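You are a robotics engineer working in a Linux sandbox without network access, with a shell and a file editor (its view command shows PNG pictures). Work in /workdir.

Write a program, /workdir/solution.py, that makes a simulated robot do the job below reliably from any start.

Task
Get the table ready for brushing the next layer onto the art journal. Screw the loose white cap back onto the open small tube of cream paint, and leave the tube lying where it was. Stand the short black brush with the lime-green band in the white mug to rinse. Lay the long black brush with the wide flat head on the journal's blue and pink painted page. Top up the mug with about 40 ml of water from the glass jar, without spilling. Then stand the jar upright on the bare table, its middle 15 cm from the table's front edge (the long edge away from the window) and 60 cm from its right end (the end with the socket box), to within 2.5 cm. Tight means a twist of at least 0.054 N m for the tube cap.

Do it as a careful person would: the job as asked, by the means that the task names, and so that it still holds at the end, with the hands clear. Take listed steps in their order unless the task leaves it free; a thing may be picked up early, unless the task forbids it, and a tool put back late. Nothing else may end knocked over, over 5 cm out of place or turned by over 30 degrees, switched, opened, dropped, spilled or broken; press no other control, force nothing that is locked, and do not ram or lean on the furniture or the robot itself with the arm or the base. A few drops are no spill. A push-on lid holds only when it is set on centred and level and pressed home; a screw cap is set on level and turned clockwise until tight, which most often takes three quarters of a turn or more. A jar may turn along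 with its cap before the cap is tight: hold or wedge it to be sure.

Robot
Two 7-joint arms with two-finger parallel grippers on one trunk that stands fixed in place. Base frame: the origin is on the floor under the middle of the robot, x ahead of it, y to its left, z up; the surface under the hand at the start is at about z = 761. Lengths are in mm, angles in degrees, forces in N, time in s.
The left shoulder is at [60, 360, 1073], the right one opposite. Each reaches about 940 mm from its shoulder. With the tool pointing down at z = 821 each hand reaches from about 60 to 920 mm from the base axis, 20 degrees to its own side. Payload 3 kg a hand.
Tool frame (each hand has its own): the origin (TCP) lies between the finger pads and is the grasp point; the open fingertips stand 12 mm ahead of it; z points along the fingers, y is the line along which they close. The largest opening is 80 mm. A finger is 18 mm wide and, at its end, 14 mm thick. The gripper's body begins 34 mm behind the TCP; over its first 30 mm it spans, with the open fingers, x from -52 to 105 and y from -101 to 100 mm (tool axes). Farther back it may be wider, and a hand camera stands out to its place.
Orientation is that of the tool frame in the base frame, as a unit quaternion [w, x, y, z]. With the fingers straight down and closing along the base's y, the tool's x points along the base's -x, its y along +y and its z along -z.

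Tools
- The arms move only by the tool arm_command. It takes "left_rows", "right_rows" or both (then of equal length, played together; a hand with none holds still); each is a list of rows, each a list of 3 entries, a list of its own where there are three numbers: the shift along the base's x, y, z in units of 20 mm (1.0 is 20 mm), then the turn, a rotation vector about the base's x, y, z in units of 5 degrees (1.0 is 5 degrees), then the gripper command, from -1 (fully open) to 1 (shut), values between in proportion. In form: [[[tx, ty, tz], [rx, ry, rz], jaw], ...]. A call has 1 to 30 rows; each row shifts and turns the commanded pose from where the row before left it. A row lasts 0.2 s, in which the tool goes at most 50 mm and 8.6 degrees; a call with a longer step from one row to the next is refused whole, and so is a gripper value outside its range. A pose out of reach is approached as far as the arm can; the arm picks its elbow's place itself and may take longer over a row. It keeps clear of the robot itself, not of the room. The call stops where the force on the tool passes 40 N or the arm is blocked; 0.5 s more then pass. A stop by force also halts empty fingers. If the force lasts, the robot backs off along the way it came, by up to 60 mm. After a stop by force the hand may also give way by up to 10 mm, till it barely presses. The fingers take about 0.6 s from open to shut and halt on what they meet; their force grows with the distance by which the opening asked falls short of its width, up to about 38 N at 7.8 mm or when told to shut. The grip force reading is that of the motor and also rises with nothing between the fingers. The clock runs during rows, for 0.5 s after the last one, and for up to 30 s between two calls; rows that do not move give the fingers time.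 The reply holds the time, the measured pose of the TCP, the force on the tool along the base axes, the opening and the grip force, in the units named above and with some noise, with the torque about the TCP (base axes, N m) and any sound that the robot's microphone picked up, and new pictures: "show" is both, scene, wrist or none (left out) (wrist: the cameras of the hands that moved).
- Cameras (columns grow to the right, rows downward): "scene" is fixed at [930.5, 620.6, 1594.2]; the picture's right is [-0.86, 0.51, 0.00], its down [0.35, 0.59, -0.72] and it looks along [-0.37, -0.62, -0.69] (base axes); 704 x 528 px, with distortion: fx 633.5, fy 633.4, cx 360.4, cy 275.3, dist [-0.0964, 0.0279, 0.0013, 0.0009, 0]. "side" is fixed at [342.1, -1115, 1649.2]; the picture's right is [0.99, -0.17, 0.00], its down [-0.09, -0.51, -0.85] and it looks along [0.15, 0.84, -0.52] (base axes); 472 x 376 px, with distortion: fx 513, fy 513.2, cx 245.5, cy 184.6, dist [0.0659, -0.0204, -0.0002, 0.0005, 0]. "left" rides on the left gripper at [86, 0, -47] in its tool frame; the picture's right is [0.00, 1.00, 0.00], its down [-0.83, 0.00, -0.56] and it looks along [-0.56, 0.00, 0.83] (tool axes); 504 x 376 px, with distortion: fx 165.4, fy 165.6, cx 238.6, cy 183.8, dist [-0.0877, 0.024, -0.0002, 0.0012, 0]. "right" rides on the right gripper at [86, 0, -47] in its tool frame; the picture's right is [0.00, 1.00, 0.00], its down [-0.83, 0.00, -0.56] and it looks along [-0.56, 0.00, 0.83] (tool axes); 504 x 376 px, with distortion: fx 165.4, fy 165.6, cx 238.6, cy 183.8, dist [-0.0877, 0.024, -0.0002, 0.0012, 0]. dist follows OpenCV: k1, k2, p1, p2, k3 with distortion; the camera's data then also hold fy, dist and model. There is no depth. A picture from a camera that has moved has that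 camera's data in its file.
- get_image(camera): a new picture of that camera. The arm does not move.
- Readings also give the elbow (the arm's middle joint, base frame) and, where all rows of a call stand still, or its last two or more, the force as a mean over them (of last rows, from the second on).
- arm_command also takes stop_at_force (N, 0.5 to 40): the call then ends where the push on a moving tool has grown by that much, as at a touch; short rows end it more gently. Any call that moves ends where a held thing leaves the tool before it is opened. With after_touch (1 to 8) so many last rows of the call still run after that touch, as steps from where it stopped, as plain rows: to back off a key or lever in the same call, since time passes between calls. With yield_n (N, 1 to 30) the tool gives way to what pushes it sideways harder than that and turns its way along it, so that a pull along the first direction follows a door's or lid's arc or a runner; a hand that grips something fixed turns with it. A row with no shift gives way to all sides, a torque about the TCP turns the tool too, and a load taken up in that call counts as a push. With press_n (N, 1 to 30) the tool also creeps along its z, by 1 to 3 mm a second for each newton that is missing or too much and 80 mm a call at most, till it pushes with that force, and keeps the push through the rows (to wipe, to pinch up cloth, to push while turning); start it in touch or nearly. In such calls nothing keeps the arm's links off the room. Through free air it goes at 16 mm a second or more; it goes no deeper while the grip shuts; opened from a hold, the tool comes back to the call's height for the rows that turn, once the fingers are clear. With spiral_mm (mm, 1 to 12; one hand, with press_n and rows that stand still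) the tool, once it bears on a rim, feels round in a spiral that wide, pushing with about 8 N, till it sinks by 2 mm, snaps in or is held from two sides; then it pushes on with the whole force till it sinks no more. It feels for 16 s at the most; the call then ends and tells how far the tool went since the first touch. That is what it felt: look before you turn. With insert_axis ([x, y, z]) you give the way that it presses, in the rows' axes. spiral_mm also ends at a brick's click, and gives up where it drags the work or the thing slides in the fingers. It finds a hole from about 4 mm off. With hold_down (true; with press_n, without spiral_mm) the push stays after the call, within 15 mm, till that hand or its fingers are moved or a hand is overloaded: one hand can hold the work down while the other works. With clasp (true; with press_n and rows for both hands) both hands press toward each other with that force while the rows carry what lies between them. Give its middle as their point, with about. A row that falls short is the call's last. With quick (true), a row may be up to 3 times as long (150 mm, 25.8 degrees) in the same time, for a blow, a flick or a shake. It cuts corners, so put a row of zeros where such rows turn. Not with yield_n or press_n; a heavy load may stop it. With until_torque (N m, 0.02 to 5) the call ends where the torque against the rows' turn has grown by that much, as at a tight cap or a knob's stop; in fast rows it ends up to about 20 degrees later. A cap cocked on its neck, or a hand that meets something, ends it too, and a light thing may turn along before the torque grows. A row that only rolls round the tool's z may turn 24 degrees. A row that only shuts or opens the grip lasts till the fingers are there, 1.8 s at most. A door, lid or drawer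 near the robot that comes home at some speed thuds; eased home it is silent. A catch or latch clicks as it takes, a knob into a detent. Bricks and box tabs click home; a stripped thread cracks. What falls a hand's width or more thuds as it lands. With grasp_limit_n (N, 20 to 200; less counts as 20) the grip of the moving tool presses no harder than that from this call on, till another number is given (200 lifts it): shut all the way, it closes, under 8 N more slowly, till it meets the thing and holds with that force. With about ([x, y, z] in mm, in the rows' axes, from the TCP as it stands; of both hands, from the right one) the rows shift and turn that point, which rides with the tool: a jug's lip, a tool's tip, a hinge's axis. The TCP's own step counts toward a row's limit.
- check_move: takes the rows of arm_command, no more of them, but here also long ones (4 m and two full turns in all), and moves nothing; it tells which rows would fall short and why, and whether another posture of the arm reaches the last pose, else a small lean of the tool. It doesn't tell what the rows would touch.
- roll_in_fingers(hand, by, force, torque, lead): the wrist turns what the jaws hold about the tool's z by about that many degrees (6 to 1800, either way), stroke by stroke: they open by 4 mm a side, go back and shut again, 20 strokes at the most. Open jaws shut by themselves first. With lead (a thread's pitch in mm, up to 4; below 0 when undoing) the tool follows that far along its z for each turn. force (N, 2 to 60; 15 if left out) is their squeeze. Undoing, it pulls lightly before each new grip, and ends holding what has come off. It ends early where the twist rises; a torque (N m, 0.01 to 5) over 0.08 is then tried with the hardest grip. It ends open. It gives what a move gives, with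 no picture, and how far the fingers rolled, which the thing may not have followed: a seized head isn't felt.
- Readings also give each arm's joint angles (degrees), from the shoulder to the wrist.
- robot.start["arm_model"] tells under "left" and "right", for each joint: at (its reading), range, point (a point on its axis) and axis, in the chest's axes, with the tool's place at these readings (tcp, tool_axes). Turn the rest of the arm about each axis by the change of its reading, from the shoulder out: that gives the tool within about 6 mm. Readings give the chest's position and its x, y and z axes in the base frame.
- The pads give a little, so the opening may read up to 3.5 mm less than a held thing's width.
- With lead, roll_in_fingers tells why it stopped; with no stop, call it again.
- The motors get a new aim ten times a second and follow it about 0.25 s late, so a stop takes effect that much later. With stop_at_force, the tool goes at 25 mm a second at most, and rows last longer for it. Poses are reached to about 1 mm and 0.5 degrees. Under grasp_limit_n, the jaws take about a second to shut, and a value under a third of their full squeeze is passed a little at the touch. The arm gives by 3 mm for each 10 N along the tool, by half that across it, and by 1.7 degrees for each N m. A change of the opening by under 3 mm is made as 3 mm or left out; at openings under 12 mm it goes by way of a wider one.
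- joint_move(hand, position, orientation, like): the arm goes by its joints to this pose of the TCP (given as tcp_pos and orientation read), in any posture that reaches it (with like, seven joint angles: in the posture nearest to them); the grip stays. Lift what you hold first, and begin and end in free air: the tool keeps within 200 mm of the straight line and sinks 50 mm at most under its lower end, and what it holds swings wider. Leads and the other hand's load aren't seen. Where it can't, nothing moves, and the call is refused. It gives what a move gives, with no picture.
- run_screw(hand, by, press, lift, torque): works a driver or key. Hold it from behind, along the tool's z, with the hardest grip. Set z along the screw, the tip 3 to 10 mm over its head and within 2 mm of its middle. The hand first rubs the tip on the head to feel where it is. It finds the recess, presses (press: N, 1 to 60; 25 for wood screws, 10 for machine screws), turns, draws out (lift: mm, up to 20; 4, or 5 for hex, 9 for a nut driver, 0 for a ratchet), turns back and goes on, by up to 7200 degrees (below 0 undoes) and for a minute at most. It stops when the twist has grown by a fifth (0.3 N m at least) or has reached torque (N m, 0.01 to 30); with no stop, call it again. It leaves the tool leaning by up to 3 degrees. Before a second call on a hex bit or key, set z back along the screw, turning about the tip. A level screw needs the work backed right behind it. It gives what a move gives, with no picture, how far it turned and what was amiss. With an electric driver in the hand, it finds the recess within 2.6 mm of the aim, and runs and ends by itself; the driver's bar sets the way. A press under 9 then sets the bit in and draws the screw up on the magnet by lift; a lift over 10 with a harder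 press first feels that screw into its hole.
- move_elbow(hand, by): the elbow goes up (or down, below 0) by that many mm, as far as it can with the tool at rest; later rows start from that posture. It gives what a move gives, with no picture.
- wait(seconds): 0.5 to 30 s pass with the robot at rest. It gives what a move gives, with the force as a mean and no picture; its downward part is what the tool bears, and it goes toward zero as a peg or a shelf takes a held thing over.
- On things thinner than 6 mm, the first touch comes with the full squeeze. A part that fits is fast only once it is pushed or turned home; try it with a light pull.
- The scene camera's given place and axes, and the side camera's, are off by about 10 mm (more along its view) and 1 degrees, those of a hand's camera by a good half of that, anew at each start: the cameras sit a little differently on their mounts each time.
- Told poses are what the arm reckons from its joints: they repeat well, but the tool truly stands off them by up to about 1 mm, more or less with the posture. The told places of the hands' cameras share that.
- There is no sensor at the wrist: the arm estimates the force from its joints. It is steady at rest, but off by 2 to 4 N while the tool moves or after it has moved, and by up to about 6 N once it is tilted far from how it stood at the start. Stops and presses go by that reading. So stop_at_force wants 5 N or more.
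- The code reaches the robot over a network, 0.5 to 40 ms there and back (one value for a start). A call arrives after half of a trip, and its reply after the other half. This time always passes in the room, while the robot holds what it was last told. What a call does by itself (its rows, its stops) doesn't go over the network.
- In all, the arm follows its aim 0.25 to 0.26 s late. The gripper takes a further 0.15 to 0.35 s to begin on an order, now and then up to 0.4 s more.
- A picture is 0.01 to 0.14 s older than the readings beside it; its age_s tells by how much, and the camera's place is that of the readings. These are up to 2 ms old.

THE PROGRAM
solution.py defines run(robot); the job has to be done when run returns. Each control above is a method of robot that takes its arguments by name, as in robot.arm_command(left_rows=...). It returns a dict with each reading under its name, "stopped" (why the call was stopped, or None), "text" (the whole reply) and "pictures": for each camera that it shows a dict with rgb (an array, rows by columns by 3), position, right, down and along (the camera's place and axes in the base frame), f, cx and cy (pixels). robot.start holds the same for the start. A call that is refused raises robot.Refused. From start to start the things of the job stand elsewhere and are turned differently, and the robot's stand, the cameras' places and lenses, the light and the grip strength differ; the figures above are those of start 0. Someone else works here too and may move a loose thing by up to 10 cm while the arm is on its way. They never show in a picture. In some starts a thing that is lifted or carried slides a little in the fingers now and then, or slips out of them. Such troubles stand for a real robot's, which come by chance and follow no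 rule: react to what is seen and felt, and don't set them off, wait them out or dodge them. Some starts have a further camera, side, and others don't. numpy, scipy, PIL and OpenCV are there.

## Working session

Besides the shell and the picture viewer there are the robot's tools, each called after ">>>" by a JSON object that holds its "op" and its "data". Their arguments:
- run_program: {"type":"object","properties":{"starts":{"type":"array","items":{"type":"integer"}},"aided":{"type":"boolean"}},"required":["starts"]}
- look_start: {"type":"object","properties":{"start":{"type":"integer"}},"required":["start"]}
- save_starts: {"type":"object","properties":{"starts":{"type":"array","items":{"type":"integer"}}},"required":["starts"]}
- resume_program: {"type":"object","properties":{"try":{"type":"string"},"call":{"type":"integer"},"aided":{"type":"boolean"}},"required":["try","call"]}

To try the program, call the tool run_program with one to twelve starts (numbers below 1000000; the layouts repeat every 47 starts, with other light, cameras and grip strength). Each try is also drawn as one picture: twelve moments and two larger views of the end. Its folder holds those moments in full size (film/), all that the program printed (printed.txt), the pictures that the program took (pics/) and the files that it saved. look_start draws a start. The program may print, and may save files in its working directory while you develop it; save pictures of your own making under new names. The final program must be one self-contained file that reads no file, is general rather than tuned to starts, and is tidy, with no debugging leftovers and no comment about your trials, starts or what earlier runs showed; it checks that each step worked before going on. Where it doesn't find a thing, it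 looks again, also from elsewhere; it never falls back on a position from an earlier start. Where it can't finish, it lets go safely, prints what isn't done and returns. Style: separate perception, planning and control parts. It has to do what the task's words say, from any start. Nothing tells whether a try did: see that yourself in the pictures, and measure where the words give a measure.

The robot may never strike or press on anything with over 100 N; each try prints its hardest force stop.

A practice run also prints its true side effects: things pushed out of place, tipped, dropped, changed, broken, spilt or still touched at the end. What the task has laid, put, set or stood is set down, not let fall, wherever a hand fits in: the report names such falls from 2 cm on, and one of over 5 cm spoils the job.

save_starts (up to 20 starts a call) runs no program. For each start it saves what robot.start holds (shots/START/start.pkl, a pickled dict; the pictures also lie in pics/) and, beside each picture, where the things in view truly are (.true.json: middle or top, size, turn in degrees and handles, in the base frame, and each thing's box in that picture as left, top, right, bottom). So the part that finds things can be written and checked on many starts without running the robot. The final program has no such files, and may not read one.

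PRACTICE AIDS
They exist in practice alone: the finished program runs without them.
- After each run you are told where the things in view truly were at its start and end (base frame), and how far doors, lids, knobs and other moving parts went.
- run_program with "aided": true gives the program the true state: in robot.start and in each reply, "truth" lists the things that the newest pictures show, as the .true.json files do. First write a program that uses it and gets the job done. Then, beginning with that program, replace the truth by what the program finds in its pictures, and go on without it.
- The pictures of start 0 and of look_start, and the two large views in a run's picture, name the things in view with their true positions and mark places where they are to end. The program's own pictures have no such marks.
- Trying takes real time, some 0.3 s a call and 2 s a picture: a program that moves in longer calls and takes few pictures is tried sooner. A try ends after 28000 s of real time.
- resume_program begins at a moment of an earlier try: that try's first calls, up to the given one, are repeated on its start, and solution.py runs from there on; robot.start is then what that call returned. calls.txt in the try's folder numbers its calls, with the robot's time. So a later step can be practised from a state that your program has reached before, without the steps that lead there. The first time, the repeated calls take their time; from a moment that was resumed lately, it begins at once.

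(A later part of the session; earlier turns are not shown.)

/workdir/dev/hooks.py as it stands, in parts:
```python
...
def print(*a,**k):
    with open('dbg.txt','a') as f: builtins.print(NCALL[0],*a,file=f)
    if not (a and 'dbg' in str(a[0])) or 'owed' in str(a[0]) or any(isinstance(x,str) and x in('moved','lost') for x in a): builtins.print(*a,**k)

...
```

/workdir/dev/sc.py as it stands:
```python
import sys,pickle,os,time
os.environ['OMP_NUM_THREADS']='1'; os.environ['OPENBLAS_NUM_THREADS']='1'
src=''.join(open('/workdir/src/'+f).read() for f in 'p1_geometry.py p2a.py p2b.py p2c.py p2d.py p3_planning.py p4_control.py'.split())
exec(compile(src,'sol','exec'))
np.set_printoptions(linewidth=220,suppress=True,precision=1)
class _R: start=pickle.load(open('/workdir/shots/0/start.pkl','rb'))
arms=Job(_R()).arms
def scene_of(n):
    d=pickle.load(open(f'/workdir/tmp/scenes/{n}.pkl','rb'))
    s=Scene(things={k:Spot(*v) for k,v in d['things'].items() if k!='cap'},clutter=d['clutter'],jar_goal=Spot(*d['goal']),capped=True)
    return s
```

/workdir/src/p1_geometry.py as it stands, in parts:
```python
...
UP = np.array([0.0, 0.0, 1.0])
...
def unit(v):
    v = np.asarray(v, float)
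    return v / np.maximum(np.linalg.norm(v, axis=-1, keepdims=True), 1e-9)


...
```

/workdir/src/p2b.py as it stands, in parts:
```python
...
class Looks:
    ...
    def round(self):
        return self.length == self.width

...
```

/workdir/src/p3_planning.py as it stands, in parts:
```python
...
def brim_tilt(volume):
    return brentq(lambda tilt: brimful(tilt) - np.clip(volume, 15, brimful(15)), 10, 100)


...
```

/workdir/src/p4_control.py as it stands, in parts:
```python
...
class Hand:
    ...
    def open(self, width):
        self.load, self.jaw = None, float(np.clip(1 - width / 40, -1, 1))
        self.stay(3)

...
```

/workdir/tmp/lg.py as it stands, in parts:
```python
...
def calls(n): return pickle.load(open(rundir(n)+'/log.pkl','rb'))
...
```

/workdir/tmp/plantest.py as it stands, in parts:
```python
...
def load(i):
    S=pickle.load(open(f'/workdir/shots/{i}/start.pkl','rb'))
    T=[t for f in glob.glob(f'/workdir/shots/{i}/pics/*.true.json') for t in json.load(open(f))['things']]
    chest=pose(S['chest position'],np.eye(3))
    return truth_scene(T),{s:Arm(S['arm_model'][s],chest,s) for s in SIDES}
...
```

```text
truly, parts that move: clip lever turns from -31 (shut) to 30 (open) degrees: -1.5 at the start, -31 to -1.5 on the way, -31 at the end; painted page turns from 0 (shut) to 180 (open) degrees: -0 at the start, -0 to -0 on the way, -0 at the end; wide flat brush bristles turns from -45 (shut) to 45 (open) degrees: 0.1 at the start, -2.3 to 0.1 on the way, 0.1 at the end; cream paint dab slides from 0 (shut) to 1 (open) mm: -0 at the start, -0 to -0 on the way, -0 at the end; heat tool switch slides from 0 (shut) to 12 (open) mm: 0 at the start, 0 to 0 on the way, 0 at the end; peach paint dab slides from 0 (shut) to 1 (open) mm: -0 at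 the start, -0 to -0 on the way, -0 at the end; lime-banded brush bristles turns from -45 (shut) to 45 (open) degrees: 0.1 at the start, -0.6 to 1.2 on the way, 0.4 at the end; pink paint dab slides from 0 (shut) to 1 (open) mm: -0 at the start, -0 to -0 on the way, -0 at the end
  STOP 92 roll_in_fingers the twist at the wrist rose to the torque asked for
trouble: the fingers did not get hold of the short brush
  dbg owed 40.0 225.7
trouble: the jar has slid between the pads
  dbg owed 38.3 224.0
  STOP 419 arm_command stopped in row 13 (right hand): the held thing left the tool; the commanded pose is now the measured one
trouble: the jar slid in the fingers
trouble: the jar had to be stood down on the way
  dbg owed 38.3 224.0
  dbg follow relocate jar moved Spot(x=374.7, y=-155.8, yaw=0.0)
  dbg owed -4.1 181.6
all done
cpu 169

start 139: the program ran to its end; ended at 507 s after 276 calls; force stops 0; side effects: none; picture: runs/057_start139/film.png
truly, at the start (base frame, mm): small cream paint tube middle [430.0, 180.0, 772.0], turned -90.0 degrees; lime-banded brush middle [638.0, 29.0, 766.0], turned 1.0 degrees; rinsing mug middle [833.0, 5.0, 810.0], turned -100.0 degrees; wide flat brush middle [698.0, -203.0, 767.0], turned -17.0 degrees; art journal middle [667.0, 122.0, 766.0], turned -89.0 degrees; water jar middle [944.0, -167.0, 825.0], turned 4.0 degrees; table front top [345.0, 100.0, 760.0], turned -90.0 degrees; heat tool switch middle [736.0, -371.0, 816.0], slid to 0.0 (shut 0.0, open 12.0); pink grid ruler middle [524.0, 229.0, 762.0], turned -91.0 degrees; clip lever middle [670.0, 201.0, 777.0], turned to -1.5 degrees (shut -31.0, open 30.0); heat tool middle [742.0, -371.0, 786.0], turned 2.0 degrees; bulldog clip middle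 [669.0, 210.0, 769.0], turned -89.0 degrees; large pink paint tube middle [682.0, 287.0, 774.0], turned -82.0 degrees; ribbon offcut middle [573.0, 371.0, 762.0], its own corners [[555.0, 388.0, 762.0], [579.0, 349.0, 762.0], [591.0, 355.0, 762.0], [568.0, 393.0, 762.0]], 100% lying open; painted page middle [667.0, 122.0, 771.0], turned to -0.0 degrees (shut 0.0, open 180.0); large peach paint tube middle [686.0, 340.0, 774.0], turned -90.0 degrees
truly, at the end (base frame, mm): small cream paint tube middle [430.0, 179.0, 772.0], turned -89.0 degrees; lime-banded brush middle [835.0, 19.0, 843.0], turned -151.0 degrees; rinsing mug middle [833.0, 5.0, 810.0], turned -100.0 degrees; wide flat brush middle [677.0, 129.0, 777.0], turned -151.0 degrees; art journal middle [667.0, 122.0, 766.0], turned -89.0 degrees; water jar middle [373.0, -146.0, 824.0], turned -33.0 degrees; table front top [345.0, 100.0, 760.0], turned -90.0 degrees; white canvas board middle [562.0, 630.0, 761.0], turned -87.0 degrees; ribbon offcut middle [573.0, 371.0, 762.0], its own corners [[555.0, 388.0, 762.0], [579.0, 349.0, 762.0], [591.0, 355.0, 762.0], [568.0, 393.0, 762.0]], 100% lying open
truly, parts that move: heat tool switch slides from 0 (shut) to 12 (open) mm: 0 at the start, 0 to 0 on the way, 0 at the end; clip lever turns from -31 (shut) to 30 (open) degrees: -1.5 at the start, -31 to -1.5 on the way, -31 at the end; painted page turns from 0 (shut) to 180 (open) degrees: -0 at the start, -0 to -0 on the way, -0 at the end; cream paint dab slides from 0 (shut) to 1 (open) mm: -0 at the start, -0 to -0 on the way, -0 at the end; lime-banded brush bristles turns from -45 (shut) to 45 (open) degrees: 0.1 at the start, -0.4 to 0.1 on the way, -0.4 at the end; peach paint dab slides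 from 0 (shut) to 1 (open) mm: -0 at the start, -0 to -0 on the way, -0 at the end; pink paint dab slides from 0 (shut) to 1 (open) mm: -0 at the start, -0 to -0 on the way, -0 at the end; red paint dab slides from 0 (shut) to 1 (open) mm: -0 at the start, -0 to -0 on the way, -0 at the end
  STOP 92 roll_in_fingers the twist at the wrist rose to the torque asked for
  dbg owed 40.0 212.1
  dbg owed 4.4 176.5
all done
cpu 61
```

```bash
cd /workdir && grep -n "^def \|^class " src/p3_planning.py | sed -n '38,80p' && sed -n '/^def jar_volume/,$p' src/p3_planning.py | head -190; grep -n "POUR\|JAR_\|WATER" src/p1_geometry.py src/p2a.py
```

```text
540:def brush_hull(name, held):
545:def laying_routes(arm, scene, name, held, middles, yaws, cost):
561:def laid_spot(route):
565:def aside_routes(arm, scene, name, held):
574:def plan_laying_aside(arm, scene, name, held):
578:def plan_regrip(arms, side, scene, held, azimuth_costs):
590:def plan_laying_on_page(arm, scene, held):
598:def plan_head_touch(arms, scene):
611:def leaning_brush(scene, azimuth, lean):
618:def standing_options(arm, scene, held, azimuth_costs):
638:def plan_standing(arm, scene, held, azimuth_costs, relief=None):
643:def plan_brush_grip(arms, scene, name, from_tip, cost_of, sequel, skews=(0.0,)):
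653:def plan_short_brush_grip(arms, scene, azimuth_costs):
660:def plan_any_brush_grip(arms, scene, name):
666:def plan_raking(arms, scene, name):
688:def plan_long_brush_grip(arms, scene):
693:def jar_grips(yaw, pitch):
699:def tipped_jar(scene, direction, tilt, in_jar, aside, back=14.0, least=20.0):
714:def pouring_options(arm, scene):
739:def with_jar_setting(arms, scene, routes, last):
745:def pouring_routes(arms, scene, relief, **search):
749:def plan_pouring(arms, scene):
753:def plan_look_into_jar(arms, scene):
765:def fetching_routes(arms, scene, relief):
777:def plan_jar_fetching(arms, scene):
781:def leaning_costs(scene, routes, count):
795:def rate_leaning_sides(arms, scene, count=12):
805:def backed_off(grips):
809:def plan_jar_setting(arm, scene, start, posture, in_jar, goal):
826:def jar_volume(tilt, surface):
834:def brimful(tilt):
839:def brim_tilt(volume):
843:def poured(volume, tilts):
852:def tilt_shortfall(volume, tilts, amount):
858:def pouring_tilts(volume, amount):
def jar_volume(tilt, surface):
    """What the tilted jar holds below a level surface, given by its height over the middle of the base."""
    z = np.linspace(JAR_BORE[0][0], JAR_HEIGHT, 250)
    radius, tilt = np.interp(z, *np.transpose(JAR_BORE)), np.radians(max(tilt, 0.01))
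    cut = ((z * np.cos(tilt) - surface) / np.sin(tilt) / radius).clip(-1, 1)
    return float((radius ** 2 * (np.arccos(cut) - cut * np.sqrt(1 - cut ** 2))).mean() * (z[-1] - z[0]) / 1000)


def brimful(tilt):
    """What the jar holds at this tilt with the water just at the lip."""
    return jar_volume(tilt, JAR_HEIGHT * np.cos(np.radians(tilt)) - JAR_BORE[-1][1] * np.sin(np.radians(tilt)))


def brim_tilt(volume):
    return brentq(lambda tilt: brimful(tilt) - np.clip(volume, 15, brimful(15)), 10, 100)


def poured(volume, tilts):
    """What runs out while the jar goes through the tilts, one in each row; the flow grows with the square of the excess."""
    left = volume
    for tilt in tilts:
        excess = max(0.0, left - brimful(tilt) - WEIR_HOLDS_BACK)
        left -= excess - excess / (1 + WEIR_RATE * excess)
    return volume - left


def tilt_shortfall(volume, tilts, amount):
    """By how much the jar, giving way between the pads, has tipped less than the hand if only this amount ran out."""
    lags = np.arange(0, 5.01, 0.1)
    return next((lag for lag in lags if poured(volume, tilts - lag) <= amount), lags[-1])


def pouring_tilts(volume, amount):
    """The tilt to start from, then one for each row of a brisk pour; a slow trickle would run down the glass."""
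    rising, brim = np.array([-10, -4.5, 2.5]), brim_tilt(volume)
    envelope = np.r_[rising, [10.5] * int(amount / 6 + 1.5), rising[::-1]]
    peaks = np.arange(3, 10.6, 0.1)
    return min((brim + envelope.clip(None, peak) for peak in peaks), key=lambda tilts: abs(poured(volume, tilts) - amount))
src/p1_geometry.py:22:POUR_ML = 40.0
src/p1_geometry.py:23:JAR_FROM_FRONT, JAR_FROM_RIGHT = 150.0, 600.0
src/p1_geometry.py:30:JAR_RADIUS, JAR_NECK, JAR_HEIGHT = 35.5, 31.5, 128.0
src/p1_geometry.py:31:JAR_RINGS = ((29.3, 126.6, 1.5), (31.6, 118.8, 1.2), (31.1, 113.7, 1.4))
src/p1_geometry.py:32:WATER_RADIUS = 32.9
src/p1_geometry.py:33:JAR_BORE = ((4.0, 33.0), (94.0, 33.0), (111.0, 28.0), (128.0, 28.0))
src/p1_geometry.py:41:JAR_LIP = np.array([JAR_BORE[-1][1], 0.0, JAR_HEIGHT])
```

```bash
cd /workdir && ls -t tmp/*.py | head -40; grep -l "owed\|pour" tmp/*.py dev/*.py | tr '\n' ' '; cat tmp/pour_from_pics.py
```

```text
tmp/t73.py
tmp/t72.py
tmp/refusals.py
tmp/capfalls.py
tmp/ends.py
tmp/pour_from_pics.py
tmp/solution_047.py
tmp/t71.py
tmp/t70.py
tmp/t75.py
tmp/t74.py
tmp/x.py
tmp/exp_rake.py
tmp/rake.py
tmp/t67.py
tmp/t66.py
tmp/t65.py
tmp/exp_topup.py
tmp/t61.py
tmp/t64.py
tmp/t63.py
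tmp/t62.py
tmp/t60.py
tmp/t59.py
tmp/t58.py
tmp/t57.py
tmp/t56.py
tmp/t55.py
tmp/t54.py
tmp/t53.py
tmp/t52.py
tmp/t51.py
tmp/t50.py
tmp/t49.py
tmp/t48.py
tmp/t47.py
tmp/t46.py
tmp/t45.py
tmp/t44.py
tmp/t43.py
tmp/dbg1.py tmp/exp_spill.py tmp/exp_topup.py tmp/p3_neck.py tmp/plantest.py tmp/pour_from_pics.py tmp/solution_047.py tmp/t10.py tmp/t13.py tmp/t16.py tmp/t20.py tmp/t21.py tmp/t22.py tmp/t24.py tmp/t25.py tmp/t28.py tmp/t48.py tmp/t49.py tmp/t50.py tmp/t55.py tmp/t67.py dev/hooks.py exec(open('/workdir/dev/sc.py').read())
import json,glob
from PIL import Image
MOUNT=pose([86,0,-47],Rotation.from_matrix(np.transpose([[0,1,0],[-0.8271,0,-0.5621],[-0.5621,0,0.8271]])).as_matrix())
for d in sys.argv[1:]:
    cams={s:Camera() for s in SIDES}; P=[]
    for f in sorted(glob.glob(d+'/pics/*.json'),key=lambda f:int(os.path.basename(f).split('_')[0])):
        n,side=os.path.basename(f)[:-5].split('_')[:2]
        if side in SIDES and int(n)>0: P.append((int(n),side,json.load(open(f)),f))
    def view(p):
        j=p[2]|{'rgb':np.array(Image.open(p[3][:-5]+'.png').convert('RGB'))}
        told=pose(j['position'],Rotation.from_matrix(np.transpose([j['right'],j['down'],j['along']])).as_matrix())
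        return View(cams[p[1]],j,told@np.linalg.inv(MOUNT),80.)
    k=[i for i,p in enumerate(P) if p[0]<=48]
    vs=[view(P[i]) for i in k]; calibrate(vs); balance_colours(vs)
    vols=[]
    for i in range(len(P)-2):
        z=[P[i+j][2]['position'][2] for j in range(3)]
        if abs(z[2]-(TABLE+JAR_HEIGHT+55))<3 and abs(z[0]-z[2]-10)<2.5 and abs(z[1]-z[2]-5)<2:
            L=[]
            for j in range(3):
                v=view(P[i+j]); c=P[i+2][2]['position']
                L.append(water_level(v,fitted([v],'jar',Spot(c[0],c[1]),None)[0]))
            L=[l for l in L if l]
            vols.append(round(float(jar_volume(0.0,np.median(L))),1) if L else None)
    print(os.path.basename(d),vols,'poured',round(vols[0]-vols[-1],1) if None not in vols else None,flush=True)
```

```bash
cd /workdir && sed -n '693,765p' src/p3_planning.py; cat tmp/t67.py; echo ----; cat tmp/exp_topup.py; echo ----; cat tmp/t55.py | head -40; python - <<'E'
import sys; sys.path.insert(0,'/workdir/tmp')
import lg
C=lg.calls('57_129')
for c,n,k,r in C[-60:]:
    for t in r.get('truth') or []:
        if t['name'] in('water jar','rinsing mug') and c in (C[-60][0],C[-30][0],C[-29][0]): print(c,t)
E
```

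```text
def jar_grips(yaw, pitch):
    """Tool poses on the jar's body with the camera on top, in the frame of the jar's base."""
    short = 4.0 + (90 - pitch) / 7
    return pose(UP * JAR_GRIP_HEIGHT - np.asarray(short)[..., None] * heading(yaw), tool_axes(yaw, pitch, 180))


def tipped_jar(scene, direction, tilt, in_jar, aside, back=14.0, least=20.0):
    """Tool poses that hold the jar's lip over the mug, as low as hand and jar can go.

    The jar's x axis points the way that it tips; in_jar is the tool's pose in the jar's frame.
    """
    lean = turn([0, 1, 0], tilt)
    offset = np.stack(np.broadcast_arrays(-back, aside, 0.0), -1)
    tipped = pose(offset - lean @ JAR_LIP, lean)
    height = least
    for points in (carried(tipped, JAR_SHELL), carried(tipped @ in_jar, POURING_HAND)):
        over_mug = np.linalg.norm(points[..., :2], axis=-1) < MUG_RADIUS + 6
        height = np.maximum(height, 7 - np.where(over_mug, points[..., 2], np.inf).min(-1))
    return pose(scene.things["mug"].point(TABLE + MUG_HEIGHT + height), turn(UP, direction)) @ tipped @ in_jar


def pouring_options(arm, scene):
    """Ways to take the jar from the side and tip it over the mug by rolling the hand."""
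    jar, mug = (scene.things[name].point(TABLE) for name in ("jar", "mug"))
    pitch, way, slant, oblique, aside = combinations(
        [76.0, 83, 90], [-1.0, 1], [0.0, -15, 15, -30, 30, -45, 45, -60, 60, -75, 75], [0.0, 15, 30], [0.0, 12])
    direction = yaw_of(mug - arm.shoulder) + slant + way * (90 - oblique)
    in_jar, sideways = jar_grips(-way * (90 - oblique), pitch), way * aside
    tipped = {"leaning": tipped_jar(scene, direction, 0 * pitch + LEANING_TILT, in_jar, sideways, **LEANING)}
    for name, tilt in POURING_TILTS.items():
        tipped[name] = tipped_jar(scene, direction, 0 * pitch + tilt, in_jar, sideways)
    fall = carried(tipped["flowing"] @ np.linalg.inv(in_jar), JAR_LIP[None])[:, 0, 2] - TABLE - MUG_HEIGHT
    cost = np.abs(slant) / 90 + oblique / 60 + aside / 20 + (fall - 20) / 15
    index, swerve, lift = combinations(np.arange(len(cost)), [0.0, -20, 20, -40, 40, -60, 60, -85, 85], JAR_LIFTS)
    grips = shifted(jar_grips(yaw_of(jar - arm.shoulder) + swerve, pitch[index]), jar)
    forward, lifts = heading(yaw_of(grips[:, :3, 2])), lift[:, None] * UP
    near = shifted(grips, UP * 15 - 52 * forward)
    beside = pose(mug - 120 * heading(direction), turn(UP, direction)) @ in_jar
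    poses = {"entry": overhead(arm, near, TABLE + TRAVEL_HEIGHT), "above": shifted(near, UP * 95 - 10 * forward),
             "near": near, "final": grips, "lifted": shifted(grips, lifts), "beside": shifted(beside[index], lifts)}
    return Options(arm, poses | entries(tipped, index), cost[index] + np.abs(swerve) / 60 + lift / 100, 80, "peak",
                   carried(np.linalg.inv(in_jar), JAR_SHELL)[index], ("lifted", "beside", *tipped),
                   entries({"direction": direction, "aside": sideways, "held": in_jar}, index),
                   twists=(0.0, 180.0), drifts=(-10.0, 10.0))


def with_jar_setting(arms, scene, routes, last):
    return with_sequel(routes, lambda route: posture_kind(route, last),
                       lambda route: plan_jar_setting(arms[route.side], scene, route.poses[last], route.postures[last],
                                                      route.notes["held"], scene.jar_goal))


def pouring_routes(arms, scene, relief, **search):
    return [route for arm in arms.values() for route in feasible_routes(pouring_options(arm, scene), relief, **search)]


def plan_pouring(arms, scene):
    return with_jar_setting(arms, scene, pouring_routes(arms, scene, Relief(scene, ["jar"]), batches=8, size=120), "beside")


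def plan_look_into_jar(arms, scene):
    """Brings a hand's camera straight over the jar's mouth."""
    eye, routes = scene.things["jar"].point(TABLE + JAR_HEIGHT + PEERING_HEIGHT), []
    for arm in arms.values():
        swerve, pitch = combinations(np.arange(-180.0, 180, 30), [0.0, 15, 30])
        axes = tool_axes(yaw_of(eye - arm.shoulder) + swerve, pitch, 180)
        finals = pose(eye - axes @ CAMERA_ON_TOOL, axes)
        routes.append(feasible_routes(Options(arm, descent(arm, finals, shifted(finals, UP * 30)), np.abs(pitch - 15) / 50, 80, "final"),
                                      Relief(scene)))
    return cheapest(routes)


def fetching_routes(arms, scene, relief):
import sys,re,glob,numpy as np
sys.path.insert(0,'/workdir/tmp')
from lg import *
v=[]
for d in sorted(glob.glob('/workdir/runs/03[2-9]_start*')+glob.glob('/workdir/runs/04*_start*')):
    if '034_' in d: continue
    try: ow=[(float(b),float(x)) for b,x in re.findall(r'dbg owed (\S+) (\S+)',open(d+'/dbg.txt').read())]
    except FileNotFoundError: continue
    o=[40-b for b,x in ow if b<30]
    if o: v.append((o[0],ow[0][1]))
v=np.array(v); print(np.sort(v[:,0]).round(), v[:,0].mean(), v[:,0].std(), np.polyfit(v[:,1],v[:,0],1))
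----
_pt=pouring_tilts; NP=[0]
def pouring_tilts(volume, amount):
    NP[0]+=1
    t=_pt(volume, 28 if amount>39 else amount)
    builtins.print('ask',round(amount,1),'model',round(poured(volume,t),1),(t-brim_tilt(volume)).round(1))
    return t
POUR_TOLERANCE,LEAST_POUR=6.0,12.0
def _run(robot):
    global ATTEMPTS
    ATTEMPTS=4
    job=Job(robot); job.persist(job.pour_and_set_jar); job.finish()
----
import sys; sys.path.insert(0,'/workdir/dev')
from pv import *
import re
for d in sorted(glob.glob('/workdir/runs/03[012]_start*')):
    r=os.path.basename(d); r=str(int(r[:3]))+'_'+r.split('start')[1]
    txt=open(d+'/dbg.txt').read(); L=looks(r); line=[]
    for m in re.finditer(r'(\d+) +dbg (short|long) brush (\w+) \[(.*)\] w (\S+)',txt):
        c0=int(m.group(1)); name={'short':'lime-banded brush','long':'wide flat brush'}[m.group(2)]; o=[]
        for l in L:
            if c0<l['call']<c0+14 and 'close_in' in l['where'] and 'fetch_brush' not in l['where'] and 'pour_and_set_jar' not in l['where'] and l['width']<20:
                T=[t for t in l['truth'] or [] if t['name']==name]
                if T: o.append(carried(np.linalg.inv(l['pose']),np.array([T[0]['centre']],float))[0][[0,2]].round().astype(int).tolist())
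        if o: line.append(f"{m.group(2)} {[round(float(x)) for x in m.group(4).split()][:3]} w{m.group(5)} {o[0]} {o[-1]}")
    print(r,' | '.join(line))
218 {'name': 'rinsing mug', 'centre': [931.0, -61.0, 810.0], 'size': [86.0, 119.0, 97.0], 'yaw': 7.0, 'tilt': 0, 'foot_top_z': [761.0, 858.0]}
218 {'name': 'water jar', 'centre': [859.0, -312.0, 825.0], 'size': [73.0, 71.0, 128.0], 'yaw': 22.0, 'tilt': 0, 'foot_top_z': [761.0, 889.0]}
248 {'name': 'rinsing mug', 'centre': [931.0, -61.0, 810.0], 'size': [86.0, 119.0, 97.0], 'yaw': 7.0, 'tilt': 0, 'foot_top_z': [761.0, 858.0]}
248 {'name': 'water jar', 'centre': [371.0, -244.0, 824.0], 'size': [73.0, 71.0, 128.0], 'yaw': 119.0, 'tilt': 0, 'foot_top_z': [760.0, 888.0]}
249 {'name': 'rinsing mug', 'centre': [931.0, -61.0, 810.0], 'size': [86.0, 119.0, 97.0], 'yaw': 7.0, 'tilt': 0, 'foot_top_z': [761.0, 858.0]}
249 {'name': 'water jar', 'centre': [371.0, -244.0, 824.0], 'size': [73.0, 71.0, 128.0], 'yaw': 119.0, 'tilt': 0, 'foot_top_z': [760.0, 888.0]}
```

```bash
cd /workdir && cat > tmp/t80.py <<'E'
exec(open('/workdir/dev/sc.py').read())
import re,glob
sys.path.insert(0,'/workdir/tmp')
out=[]
for d in sorted(glob.glob('/workdir/runs/03[2-9]_start*')+glob.glob('/workdir/runs/0[45]*_start*')):
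    if not os.path.exists(d+'/log.pkl') or not os.path.exists(d+'/dbg.txt'): continue
    txt=open(d+'/dbg.txt').read()
    ow=[(int(c),float(x)) for c,b,x in re.findall(r'(\d+) +dbg owed (\S+) (\S+)',txt)]
    if len(ow)<2: continue
    C=pickle.load(open(d+'/log.pkl','rb'))
    for (c0,v0),(c1,v1) in zip(ow,ow[1:]):
        if v0-v1<4: continue
        seg=[x for x in C if c0<x[0]<c1]
        best=None
        for i,(c,n,k,r) in enumerate(seg):
            if n!='arm_command': continue
            side='left' if 'left_rows' in k else 'right'
            rows=k[side+'_rows']
            sp=np.array([x[1] for x in rows])*5
            if 6<len(rows)<20 and (np.linalg.norm(sp,axis=1)<0.01).sum()>=2 and np.linalg.norm(sp,axis=1).max()>4 and r[side+'_grip_width']>60: best=i,side,sp
        if not best: continue
        i,side,sp=best
        c,n,k,r=seg[i]
        prev=[x for x in seg[:i] if side+'_tcp_pos' in x[3]][-1][3]
        def jar(x):
            t=[t for t in x.get('truth') or [] if t['name']=='water jar']; return t[0] if t else None
        pj=[jar(x[3]) for x in seg[:i] if jar(x[3])][-1]
        ax=unit(sp[0]); cum=np.cumsum(sp@ax)
        hj=[(int(c_),np.array(s.split(),float)) for c_,s in re.findall(r'(\d+) +dbg \S+ find_held_jar \[(.*)\]',txt) if c0<int(c_)<c1]
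        grip=[x for x in seg[:i] if x[1]=='arm_command' and x[2].get('grasp_limit_n')==200]
        g=grip[-1][3] if grip else None
        R=lambda x:Rotation.from_quat(np.roll(x[side+'_orientation'],-1))
        hand_tilt=lambda x:np.degrees(np.arccos(((R(x)*R(g).inv()).apply(UP))[2])) if g else np.nan
        out.append(dict(run=os.path.basename(d),v0=v0,v1=v1,side=side,cum=cum,dt=r['t']-prev['t'],n=len(sp),t0=pj['tilt'],t1=jar(r) and jar(r)['tilt'],h0=hand_tilt(prev),h1=hand_tilt(r),
                        force=r[side+'_grip_force'],hj=hj,call=c,first=c0==ow[0][0] or abs(v0-ow[0][1])<4,T=prev[side+'_wrist_torque'],q=prev[side+'_joint angles'],ax=ax,R=R(prev).as_matrix(),F=prev[side+'_ft_force']))
pickle.dump(out,open('/workdir/tmp/pours.pkl','wb'))
for o in out:
    b=brim_tilt(o['v0'])
    print(o['run'],o['side'][0],o['v0'],'poured',round(o['v0']-o['v1'],1),'brim',round(b,1),'hand0',round(o['h0'],1),'true0',o['t0'],'hand1',round(o['h1'],1),'true1',o['t1'],'rise',round(o['cum'].max(),1),'n',o['n'],'dt',round(o['dt']-0.2*o['n'],1),'F',o['force'])
E
python tmp/t80.py | tail -75
```

```text
037_start77 r 188.4 poured 45.9 brim 67.6 hand0 57.5 true0 58 hand1 58.0 true1 58 rise 18.8 n 13 dt 0.6 F 36.1
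037_start78 r 241.0 poured 44.2 brim 61.5 hand0 51.0 true0 51 hand1 51.4 true1 51 rise 19.1 n 13 dt 0.7 F 30.3
037_start79 r 207.0 poured 37.3 brim 65.6 hand0 55.7 true0 56 hand1 55.3 true1 55 rise 18.1 n 13 dt 0.6 F 33.6
037_start80 r 208.7 poured 42.1 brim 65.4 hand0 55.3 true0 55 hand1 55.2 true1 55 rise 18.3 n 13 dt 0.6 F 41.4
037_start94 l 178.2 poured 44.1 brim 68.7 hand0 58.5 true0 58 hand1 58.6 true1 59 rise 18.6 n 13 dt 0.7 F 23.0
039_start100 l 196.8 poured 44.1 brim 66.7 hand0 56.7 true0 57 hand1 57.0 true1 57 rise 18.7 n 13 dt 0.6 F 28.8
039_start101 r 237.6 poured 42.5 brim 62.0 hand0 52.2 true0 52 hand1 52.2 true1 52 rise 18.7 n 13 dt 0.8 F 30.6
039_start102 r 227.4 poured 32.3 brim 63.3 hand0 53.3 true0 52 hand1 53.0 true1 52 rise 18.4 n 13 dt 0.7 F 38.5
039_start102 r 195.1 poured 16.9 brim 66.9 hand0 57.0 true0 57 hand1 57.6 true1 58 rise 15.9 n 8 dt 0.6 F 38.0
039_start124 r 227.4 poured 49.2 brim 63.3 hand0 53.5 true0 54 hand1 53.8 true1 54 rise 18.8 n 13 dt 0.6 F 22.4
039_start157 r 190.1 poured 44.2 brim 67.4 hand0 57.2 true0 57 hand1 57.2 true1 57 rise 18.8 n 13 dt 0.8 F 43.1
039_start171 r 242.7 poured 44.2 brim 61.3 hand0 51.3 true0 51 hand1 51.2 true1 51 rise 19.0 n 13 dt 0.6 F 34.6
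039_start95 r 207.0 poured 40.7 brim 65.6 hand0 55.7 true0 56 hand1 55.9 true1 56 rise 18.5 n 13 dt 0.8 F 21.1
039_start96 l 190.1 poured 45.9 brim 67.4 hand0 57.1 true0 58 hand1 57.3 true1 58 rise 18.7 n 13 dt 0.7 F 41.3
039_start97 r 230.8 poured 42.4 brim 62.8 hand0 53.1 true0 53 hand1 52.8 true1 53 rise 18.4 n 13 dt 0.7 F 31.7
039_start98 r 239.3 poured 44.2 brim 61.7 hand0 51.6 true0 52 hand1 51.9 true1 52 rise 19.3 n 13 dt 0.6 F 23.4
039_start99 l 188.4 poured 40.8 brim 67.6 hand0 58.2 true0 58 hand1 58.2 true1 58 rise 18.3 n 13 dt 0.6 F 32.7
040_start103 r 213.8 poured 37.3 brim 64.9 hand0 54.9 true0 55 hand1 54.7 true1 54 rise 18.4 n 13 dt 0.8 F 43.1
040_start104 r 200.2 poured 44.1 brim 66.4 hand0 56.2 true0 56 hand1 56.7 true1 57 rise 19.0 n 13 dt 1.4 F 27.7
040_start105 r 191.8 poured 45.9 brim 67.3 hand0 57.2 true0 57 hand1 57.7 true1 58 rise 19.0 n 13 dt 0.6 F 32.1
040_start106 r 237.6 poured 39.1 brim 62.0 hand0 52.1 true0 52 hand1 51.5 true1 51 rise 18.6 n 13 dt 0.6 F 37.7
040_start107 r 244.4 poured 44.2 brim 61.0 hand0 51.4 true0 51 hand1 50.9 true1 51 rise 18.8 n 13 dt 0.6 F 41.4
040_start108 r 227.4 poured 42.4 brim 63.3 hand0 53.2 true0 53 hand1 53.5 true1 53 rise 18.8 n 13 dt 0.8 F 31.3
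040_start109 r 215.5 poured 40.7 brim 64.7 hand0 54.1 true0 54 hand1 54.5 true1 54 rise 18.9 n 13 dt 0.6 F 39.7
040_start110 r 195.1 poured 47.5 brim 66.9 hand0 56.5 true0 56 hand1 56.8 true1 57 rise 18.7 n 13 dt 0.6 F 22.7
040_start111 r 203.6 poured 42.4 brim 66.0 hand0 55.9 true0 56 hand1 55.9 true1 56 rise 18.6 n 13 dt 0.6 F 25.8
040_start112 r 237.6 poured 50.9 brim 62.0 hand0 52.3 true0 52 hand1 52.3 true1 52 rise 18.7 n 13 dt 0.7 F 26.6
040_start113 r 220.6 poured 42.4 brim 64.1 hand0 54.0 true0 54 hand1 54.4 true1 54 rise 18.7 n 13 dt 0.7 F 22.8
040_start114 l 244.4 poured 42.5 brim 61.0 hand0 51.0 true0 51 hand1 51.1 true1 51 rise 19.0 n 13 dt 0.6 F 23.4
043_start115 l 213.8 poured 42.4 brim 64.9 hand0 54.6 true0 55 hand1 54.4 true1 54 rise 18.4 n 13 dt 0.6 F 36.4
043_start116 r 183.3 poured 35.7 brim 68.2 hand0 57.5 true0 57 hand1 57.7 true1 58 rise 18.8 n 13 dt 0.6 F 27.7
043_start117 r 195.1 poured 44.1 brim 66.9 hand0 57.2 true0 57 hand1 57.3 true1 57 rise 18.4 n 13 dt 0.8 F 28.9
043_start118 r 239.3 poured 44.2 brim 61.7 hand0 51.6 true0 52 hand1 52.0 true1 52 rise 18.9 n 13 dt 0.8 F 26.0
043_start119 r 225.7 poured 40.7 brim 63.5 hand0 53.5 true0 54 hand1 53.6 true1 54 rise 18.6 n 13 dt 0.7 F 28.1
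043_start120 r 205.3 poured 40.7 brim 65.8 hand0 55.8 true0 56 hand1 55.5 true1 55 rise 18.2 n 13 dt 0.7 F 27.7
043_start121 r 183.3 poured 40.8 brim 68.2 hand0 58.7 true0 58 hand1 57.8 true1 57 rise 18.1 n 13 dt 0.7 F 21.5
043_start122 r 222.3 poured 44.1 brim 63.9 hand0 54.0 true0 54 hand1 54.4 true1 54 rise 18.7 n 13 dt 0.6 F 33.2
043_start123 l 179.9 poured 34.0 brim 68.5 hand0 58.6 true0 59 hand1 58.6 true1 59 rise 18.0 n 11 dt 0.7 F 32.2
043_start125 r 220.6 poured 42.4 brim 64.1 hand0 54.1 true0 54 hand1 54.0 true1 54 rise 18.5 n 13 dt 0.8 F 35.4
043_start126 r 190.1 poured 40.8 brim 67.4 hand0 57.4 true0 57 hand1 57.6 true1 57 rise 18.5 n 13 dt 0.6 F 22.2
043_start152 r 179.9 poured 44.1 brim 68.5 hand0 58.7 true0 59 hand1 58.6 true1 59 rise 18.5 n 13 dt 0.8 F 43.0
044_start118 r 239.3 poured 45.9 brim 61.7 hand0 52.0 true0 52 hand1 52.0 true1 52 rise 18.9 n 13 dt 0.8 F 25.5
044_start55 r 174.8 poured 44.1 brim 69.1 hand0 58.8 true0 59 hand1 59.5 true1 60 rise 18.9 n 13 dt 0.8 F 23.0
044_start71 r 178.2 poured 42.4 brim 68.7 hand0 58.4 true0 58 hand1 58.5 true1 58 rise 18.6 n 13 dt 0.8 F 33.6
045_start141 l 230.8 poured 42.4 brim 62.8 hand0 52.5 true0 53 hand1 52.9 true1 53 rise 19.0 n 13 dt 0.7 F 37.6
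045_start142 r 259.6 poured 52.6 brim 58.7 hand0 49.2 true0 49 hand1 48.8 true1 49 rise 19.5 n 13 dt 0.6 F 30.3
045_start143 r 179.9 poured 44.1 brim 68.5 hand0 58.1 true0 58 hand1 58.3 true1 58 rise 18.9 n 13 dt 0.8 F 43.5
045_start144 r 230.8 poured 47.5 brim 62.8 hand0 52.6 true0 53 hand1 53.1 true1 53 rise 18.8 n 13 dt 0.6 F 39.8
045_start145 r 188.4 poured 40.8 brim 67.6 hand0 57.6 true0 58 hand1 57.6 true1 58 rise 18.5 n 13 dt 0.6 F 25.1
045_start146 l 179.9 poured 40.8 brim 68.5 hand0 58.3 true0 58 hand1 58.5 true1 58 rise 18.8 n 13 dt 0.6 F 34.5
045_start147 l 186.7 poured 37.4 brim 67.8 hand0 57.9 true0 58 hand1 58.2 true1 58 rise 18.7 n 12 dt 0.7 F 29.0
045_start148 r 232.5 poured 42.4 brim 62.6 hand0 52.7 true0 53 hand1 52.8 true1 53 rise 18.6 n 13 dt 0.7 F 32.1
045_start149 r 185.0 poured 44.2 brim 68.0 hand0 58.1 true0 58 hand1 57.8 true1 58 rise 18.4 n 13 dt 0.8 F 43.1
045_start150 r 203.6 poured 37.3 brim 66.0 hand0 56.1 true0 56 hand1 56.1 true1 56 rise 18.4 n 13 dt 0.7 F 27.4
045_start151 r 222.3 poured 37.3 brim 63.9 hand0 53.4 true0 53 hand1 53.7 true1 54 rise 18.7 n 13 dt 0.7 F 34.8
045_start153 r 208.7 poured 45.8 brim 65.4 hand0 55.8 true0 56 hand1 55.5 true1 55 rise 18.2 n 13 dt 0.7 F 28.0
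046_start196 r 191.8 poured 45.9 brim 67.3 hand0 57.4 true0 57 hand1 57.6 true1 57 rise 18.5 n 13 dt 1.3 F 33.2
046_start199 r 195.1 poured 45.8 brim 66.9 hand0 56.8 true0 57 hand1 56.9 true1 57 rise 18.6 n 13 dt 0.6 F 35.4
046_start200 r 179.9 poured 40.8 brim 68.5 hand0 58.7 true0 58 hand1 58.7 true1 58 rise 18.6 n 13 dt 0.6 F 38.8
048_start35 r 217.2 poured 42.5 brim 64.5 hand0 54.4 true0 54 hand1 54.3 true1 54 rise 18.5 n 13 dt 0.8 F 43.3
048_start36 r 176.5 poured 40.7 brim 68.9 hand0 58.8 true0 59 hand1 58.6 true1 59 rise 18.6 n 13 dt 0.6 F 33.1
054_start37 r 196.8 poured 42.4 brim 66.7 hand0 56.6 true0 57 hand1 57.3 true1 57 rise 18.9 n 13 dt 0.5 F 38.8
057_start128 r 218.9 poured 33.9 brim 64.3 hand0 53.7 true0 53 hand1 54.3 true1 53 rise 18.9 n 13 dt 0.7 F 31.3
057_start129 r 215.5 poured 42.4 brim 64.7 hand0 54.8 true0 55 hand1 54.7 true1 55 rise 18.4 n 13 dt 0.6 F 33.9
057_start130 r 207.0 poured 35.6 brim 65.6 hand0 55.7 true0 55 hand1 55.8 true1 55 rise 18.4 n 13 dt 0.8 F 25.4
057_start131 r 237.6 poured 32.3 brim 62.0 hand0 51.7 true0 50 hand1 52.1 true1 51 rise 19.0 n 13 dt 0.6 F 22.1
057_start131 l 205.3 poured 16.9 brim 65.8 hand0 56.4 true0 56 hand1 56.6 true1 56 rise 15.6 n 8 dt 0.7 F 22.2
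057_start132 r 181.6 poured 45.8 brim 68.4 hand0 58.6 true0 58 hand1 58.8 true1 59 rise 18.7 n 13 dt 0.6 F 43.2
057_start133 l 193.4 poured 45.8 brim 67.1 hand0 57.0 true0 57 hand1 57.1 true1 57 rise 18.9 n 13 dt 0.6 F 21.3
057_start134 r 218.9 poured 44.1 brim 64.3 hand0 54.5 true0 54 hand1 54.7 true1 55 rise 18.5 n 13 dt 0.6 F 40.9
057_start135 l 227.4 poured 47.5 brim 63.3 hand0 53.3 true0 54 hand1 53.2 true1 54 rise 18.7 n 13 dt 0.6 F 41.9
057_start136 l 222.3 poured 39.0 brim 63.9 hand0 53.5 true0 53 hand1 53.8 true1 53 rise 18.9 n 13 dt 0.7 F 21.4
057_start137 r 225.7 poured 39.0 brim 63.5 hand0 53.6 true0 54 hand1 53.9 true1 53 rise 18.7 n 13 dt 0.6 F 21.5
057_start138 r 224.0 poured 42.4 brim 63.7 hand0 53.6 true0 54 hand1 53.9 true1 54 rise 18.9 n 12 dt 0.5 F 40.5
057_start139 r 212.1 poured 35.6 brim 65.0 hand0 55.1 true0 55 hand1 54.6 true1 54 rise 18.1 n 13 dt 0.6 F 42.6
```

```bash
cd /workdir && cat > tmp/t81.py <<'E'
exec(open('/workdir/dev/sc.py').read())
np.set_printoptions(precision=2)
O=[o for o in pickle.load(open('/workdir/tmp/pours.pkl','rb')) if o['n']>=12 and o['t1'] and not o['run'].startswith('034') and int(o['run'][:3])>=35]
print(len(O))
y=np.array([o['v0']-o['v1'] for o in O]); print(y.mean(),y.std())
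b=np.array([brim_tilt(o['v0'])-10 for o in O])
h0=np.array([o['h0'] for o in O])-b; h1=np.array([o['h1'] for o in O])-b
sw=np.array([(o['t0']-o['h0']+o['t1']-o['h1'])/2 for o in O])
v=np.array([o['v0'] for o in O]); F=np.array([o['force'] for o in O])
seat=np.array([[x[1] for x in o['hj']][:3] for o in O])
print('h0',h0.mean(),h0.std(),'h1',h1.mean(),h1.std(),'corr',np.corrcoef(h0,h1)[0,1],'sw',sw.mean(),sw.std())
def reg(names,*X):
    A=np.column_stack([np.ones(len(y)),*X]); c,*_=np.linalg.lstsq(A,y,rcond=None); r=y-A@c
    se=np.sqrt(np.diag(np.linalg.inv(A.T@A))*r.var()); print(names,c,se,'res',r.std().round(2))
reg('h0',h0); reg('h1',h1); reg('h0 h1',h0,h1); reg('sw',sw); reg('h0 h1 sw',h0,h1,sw); reg('h0 h1 sw v',h0,h1,sw,(v-210)/10); reg('F',F-30)
for k in range(3):
    for j in range(3): print(k,j,round(np.corrcoef(seat[:,k,j],y)[0,1],2),round(np.corrcoef(seat[:,k,j],sw)[0,1],2),seat[:,k,j].std().round(2),end=' | ')
    print()
E
python tmp/t81.py
```

```text
91
42.637362637362635 3.8472952780370564Traceback (most recent call last):
  File "/workdir/tmp/t81.py", line 10, in <module>
    seat=np.array([[x[1] for x in o['hj']][:3] for o in O])
ValueError: setting an array element with a sequence. The requested array has an inhomogeneous shape after 1 dimensions. The detected shape was (91,) + inhomogeneous part.
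```

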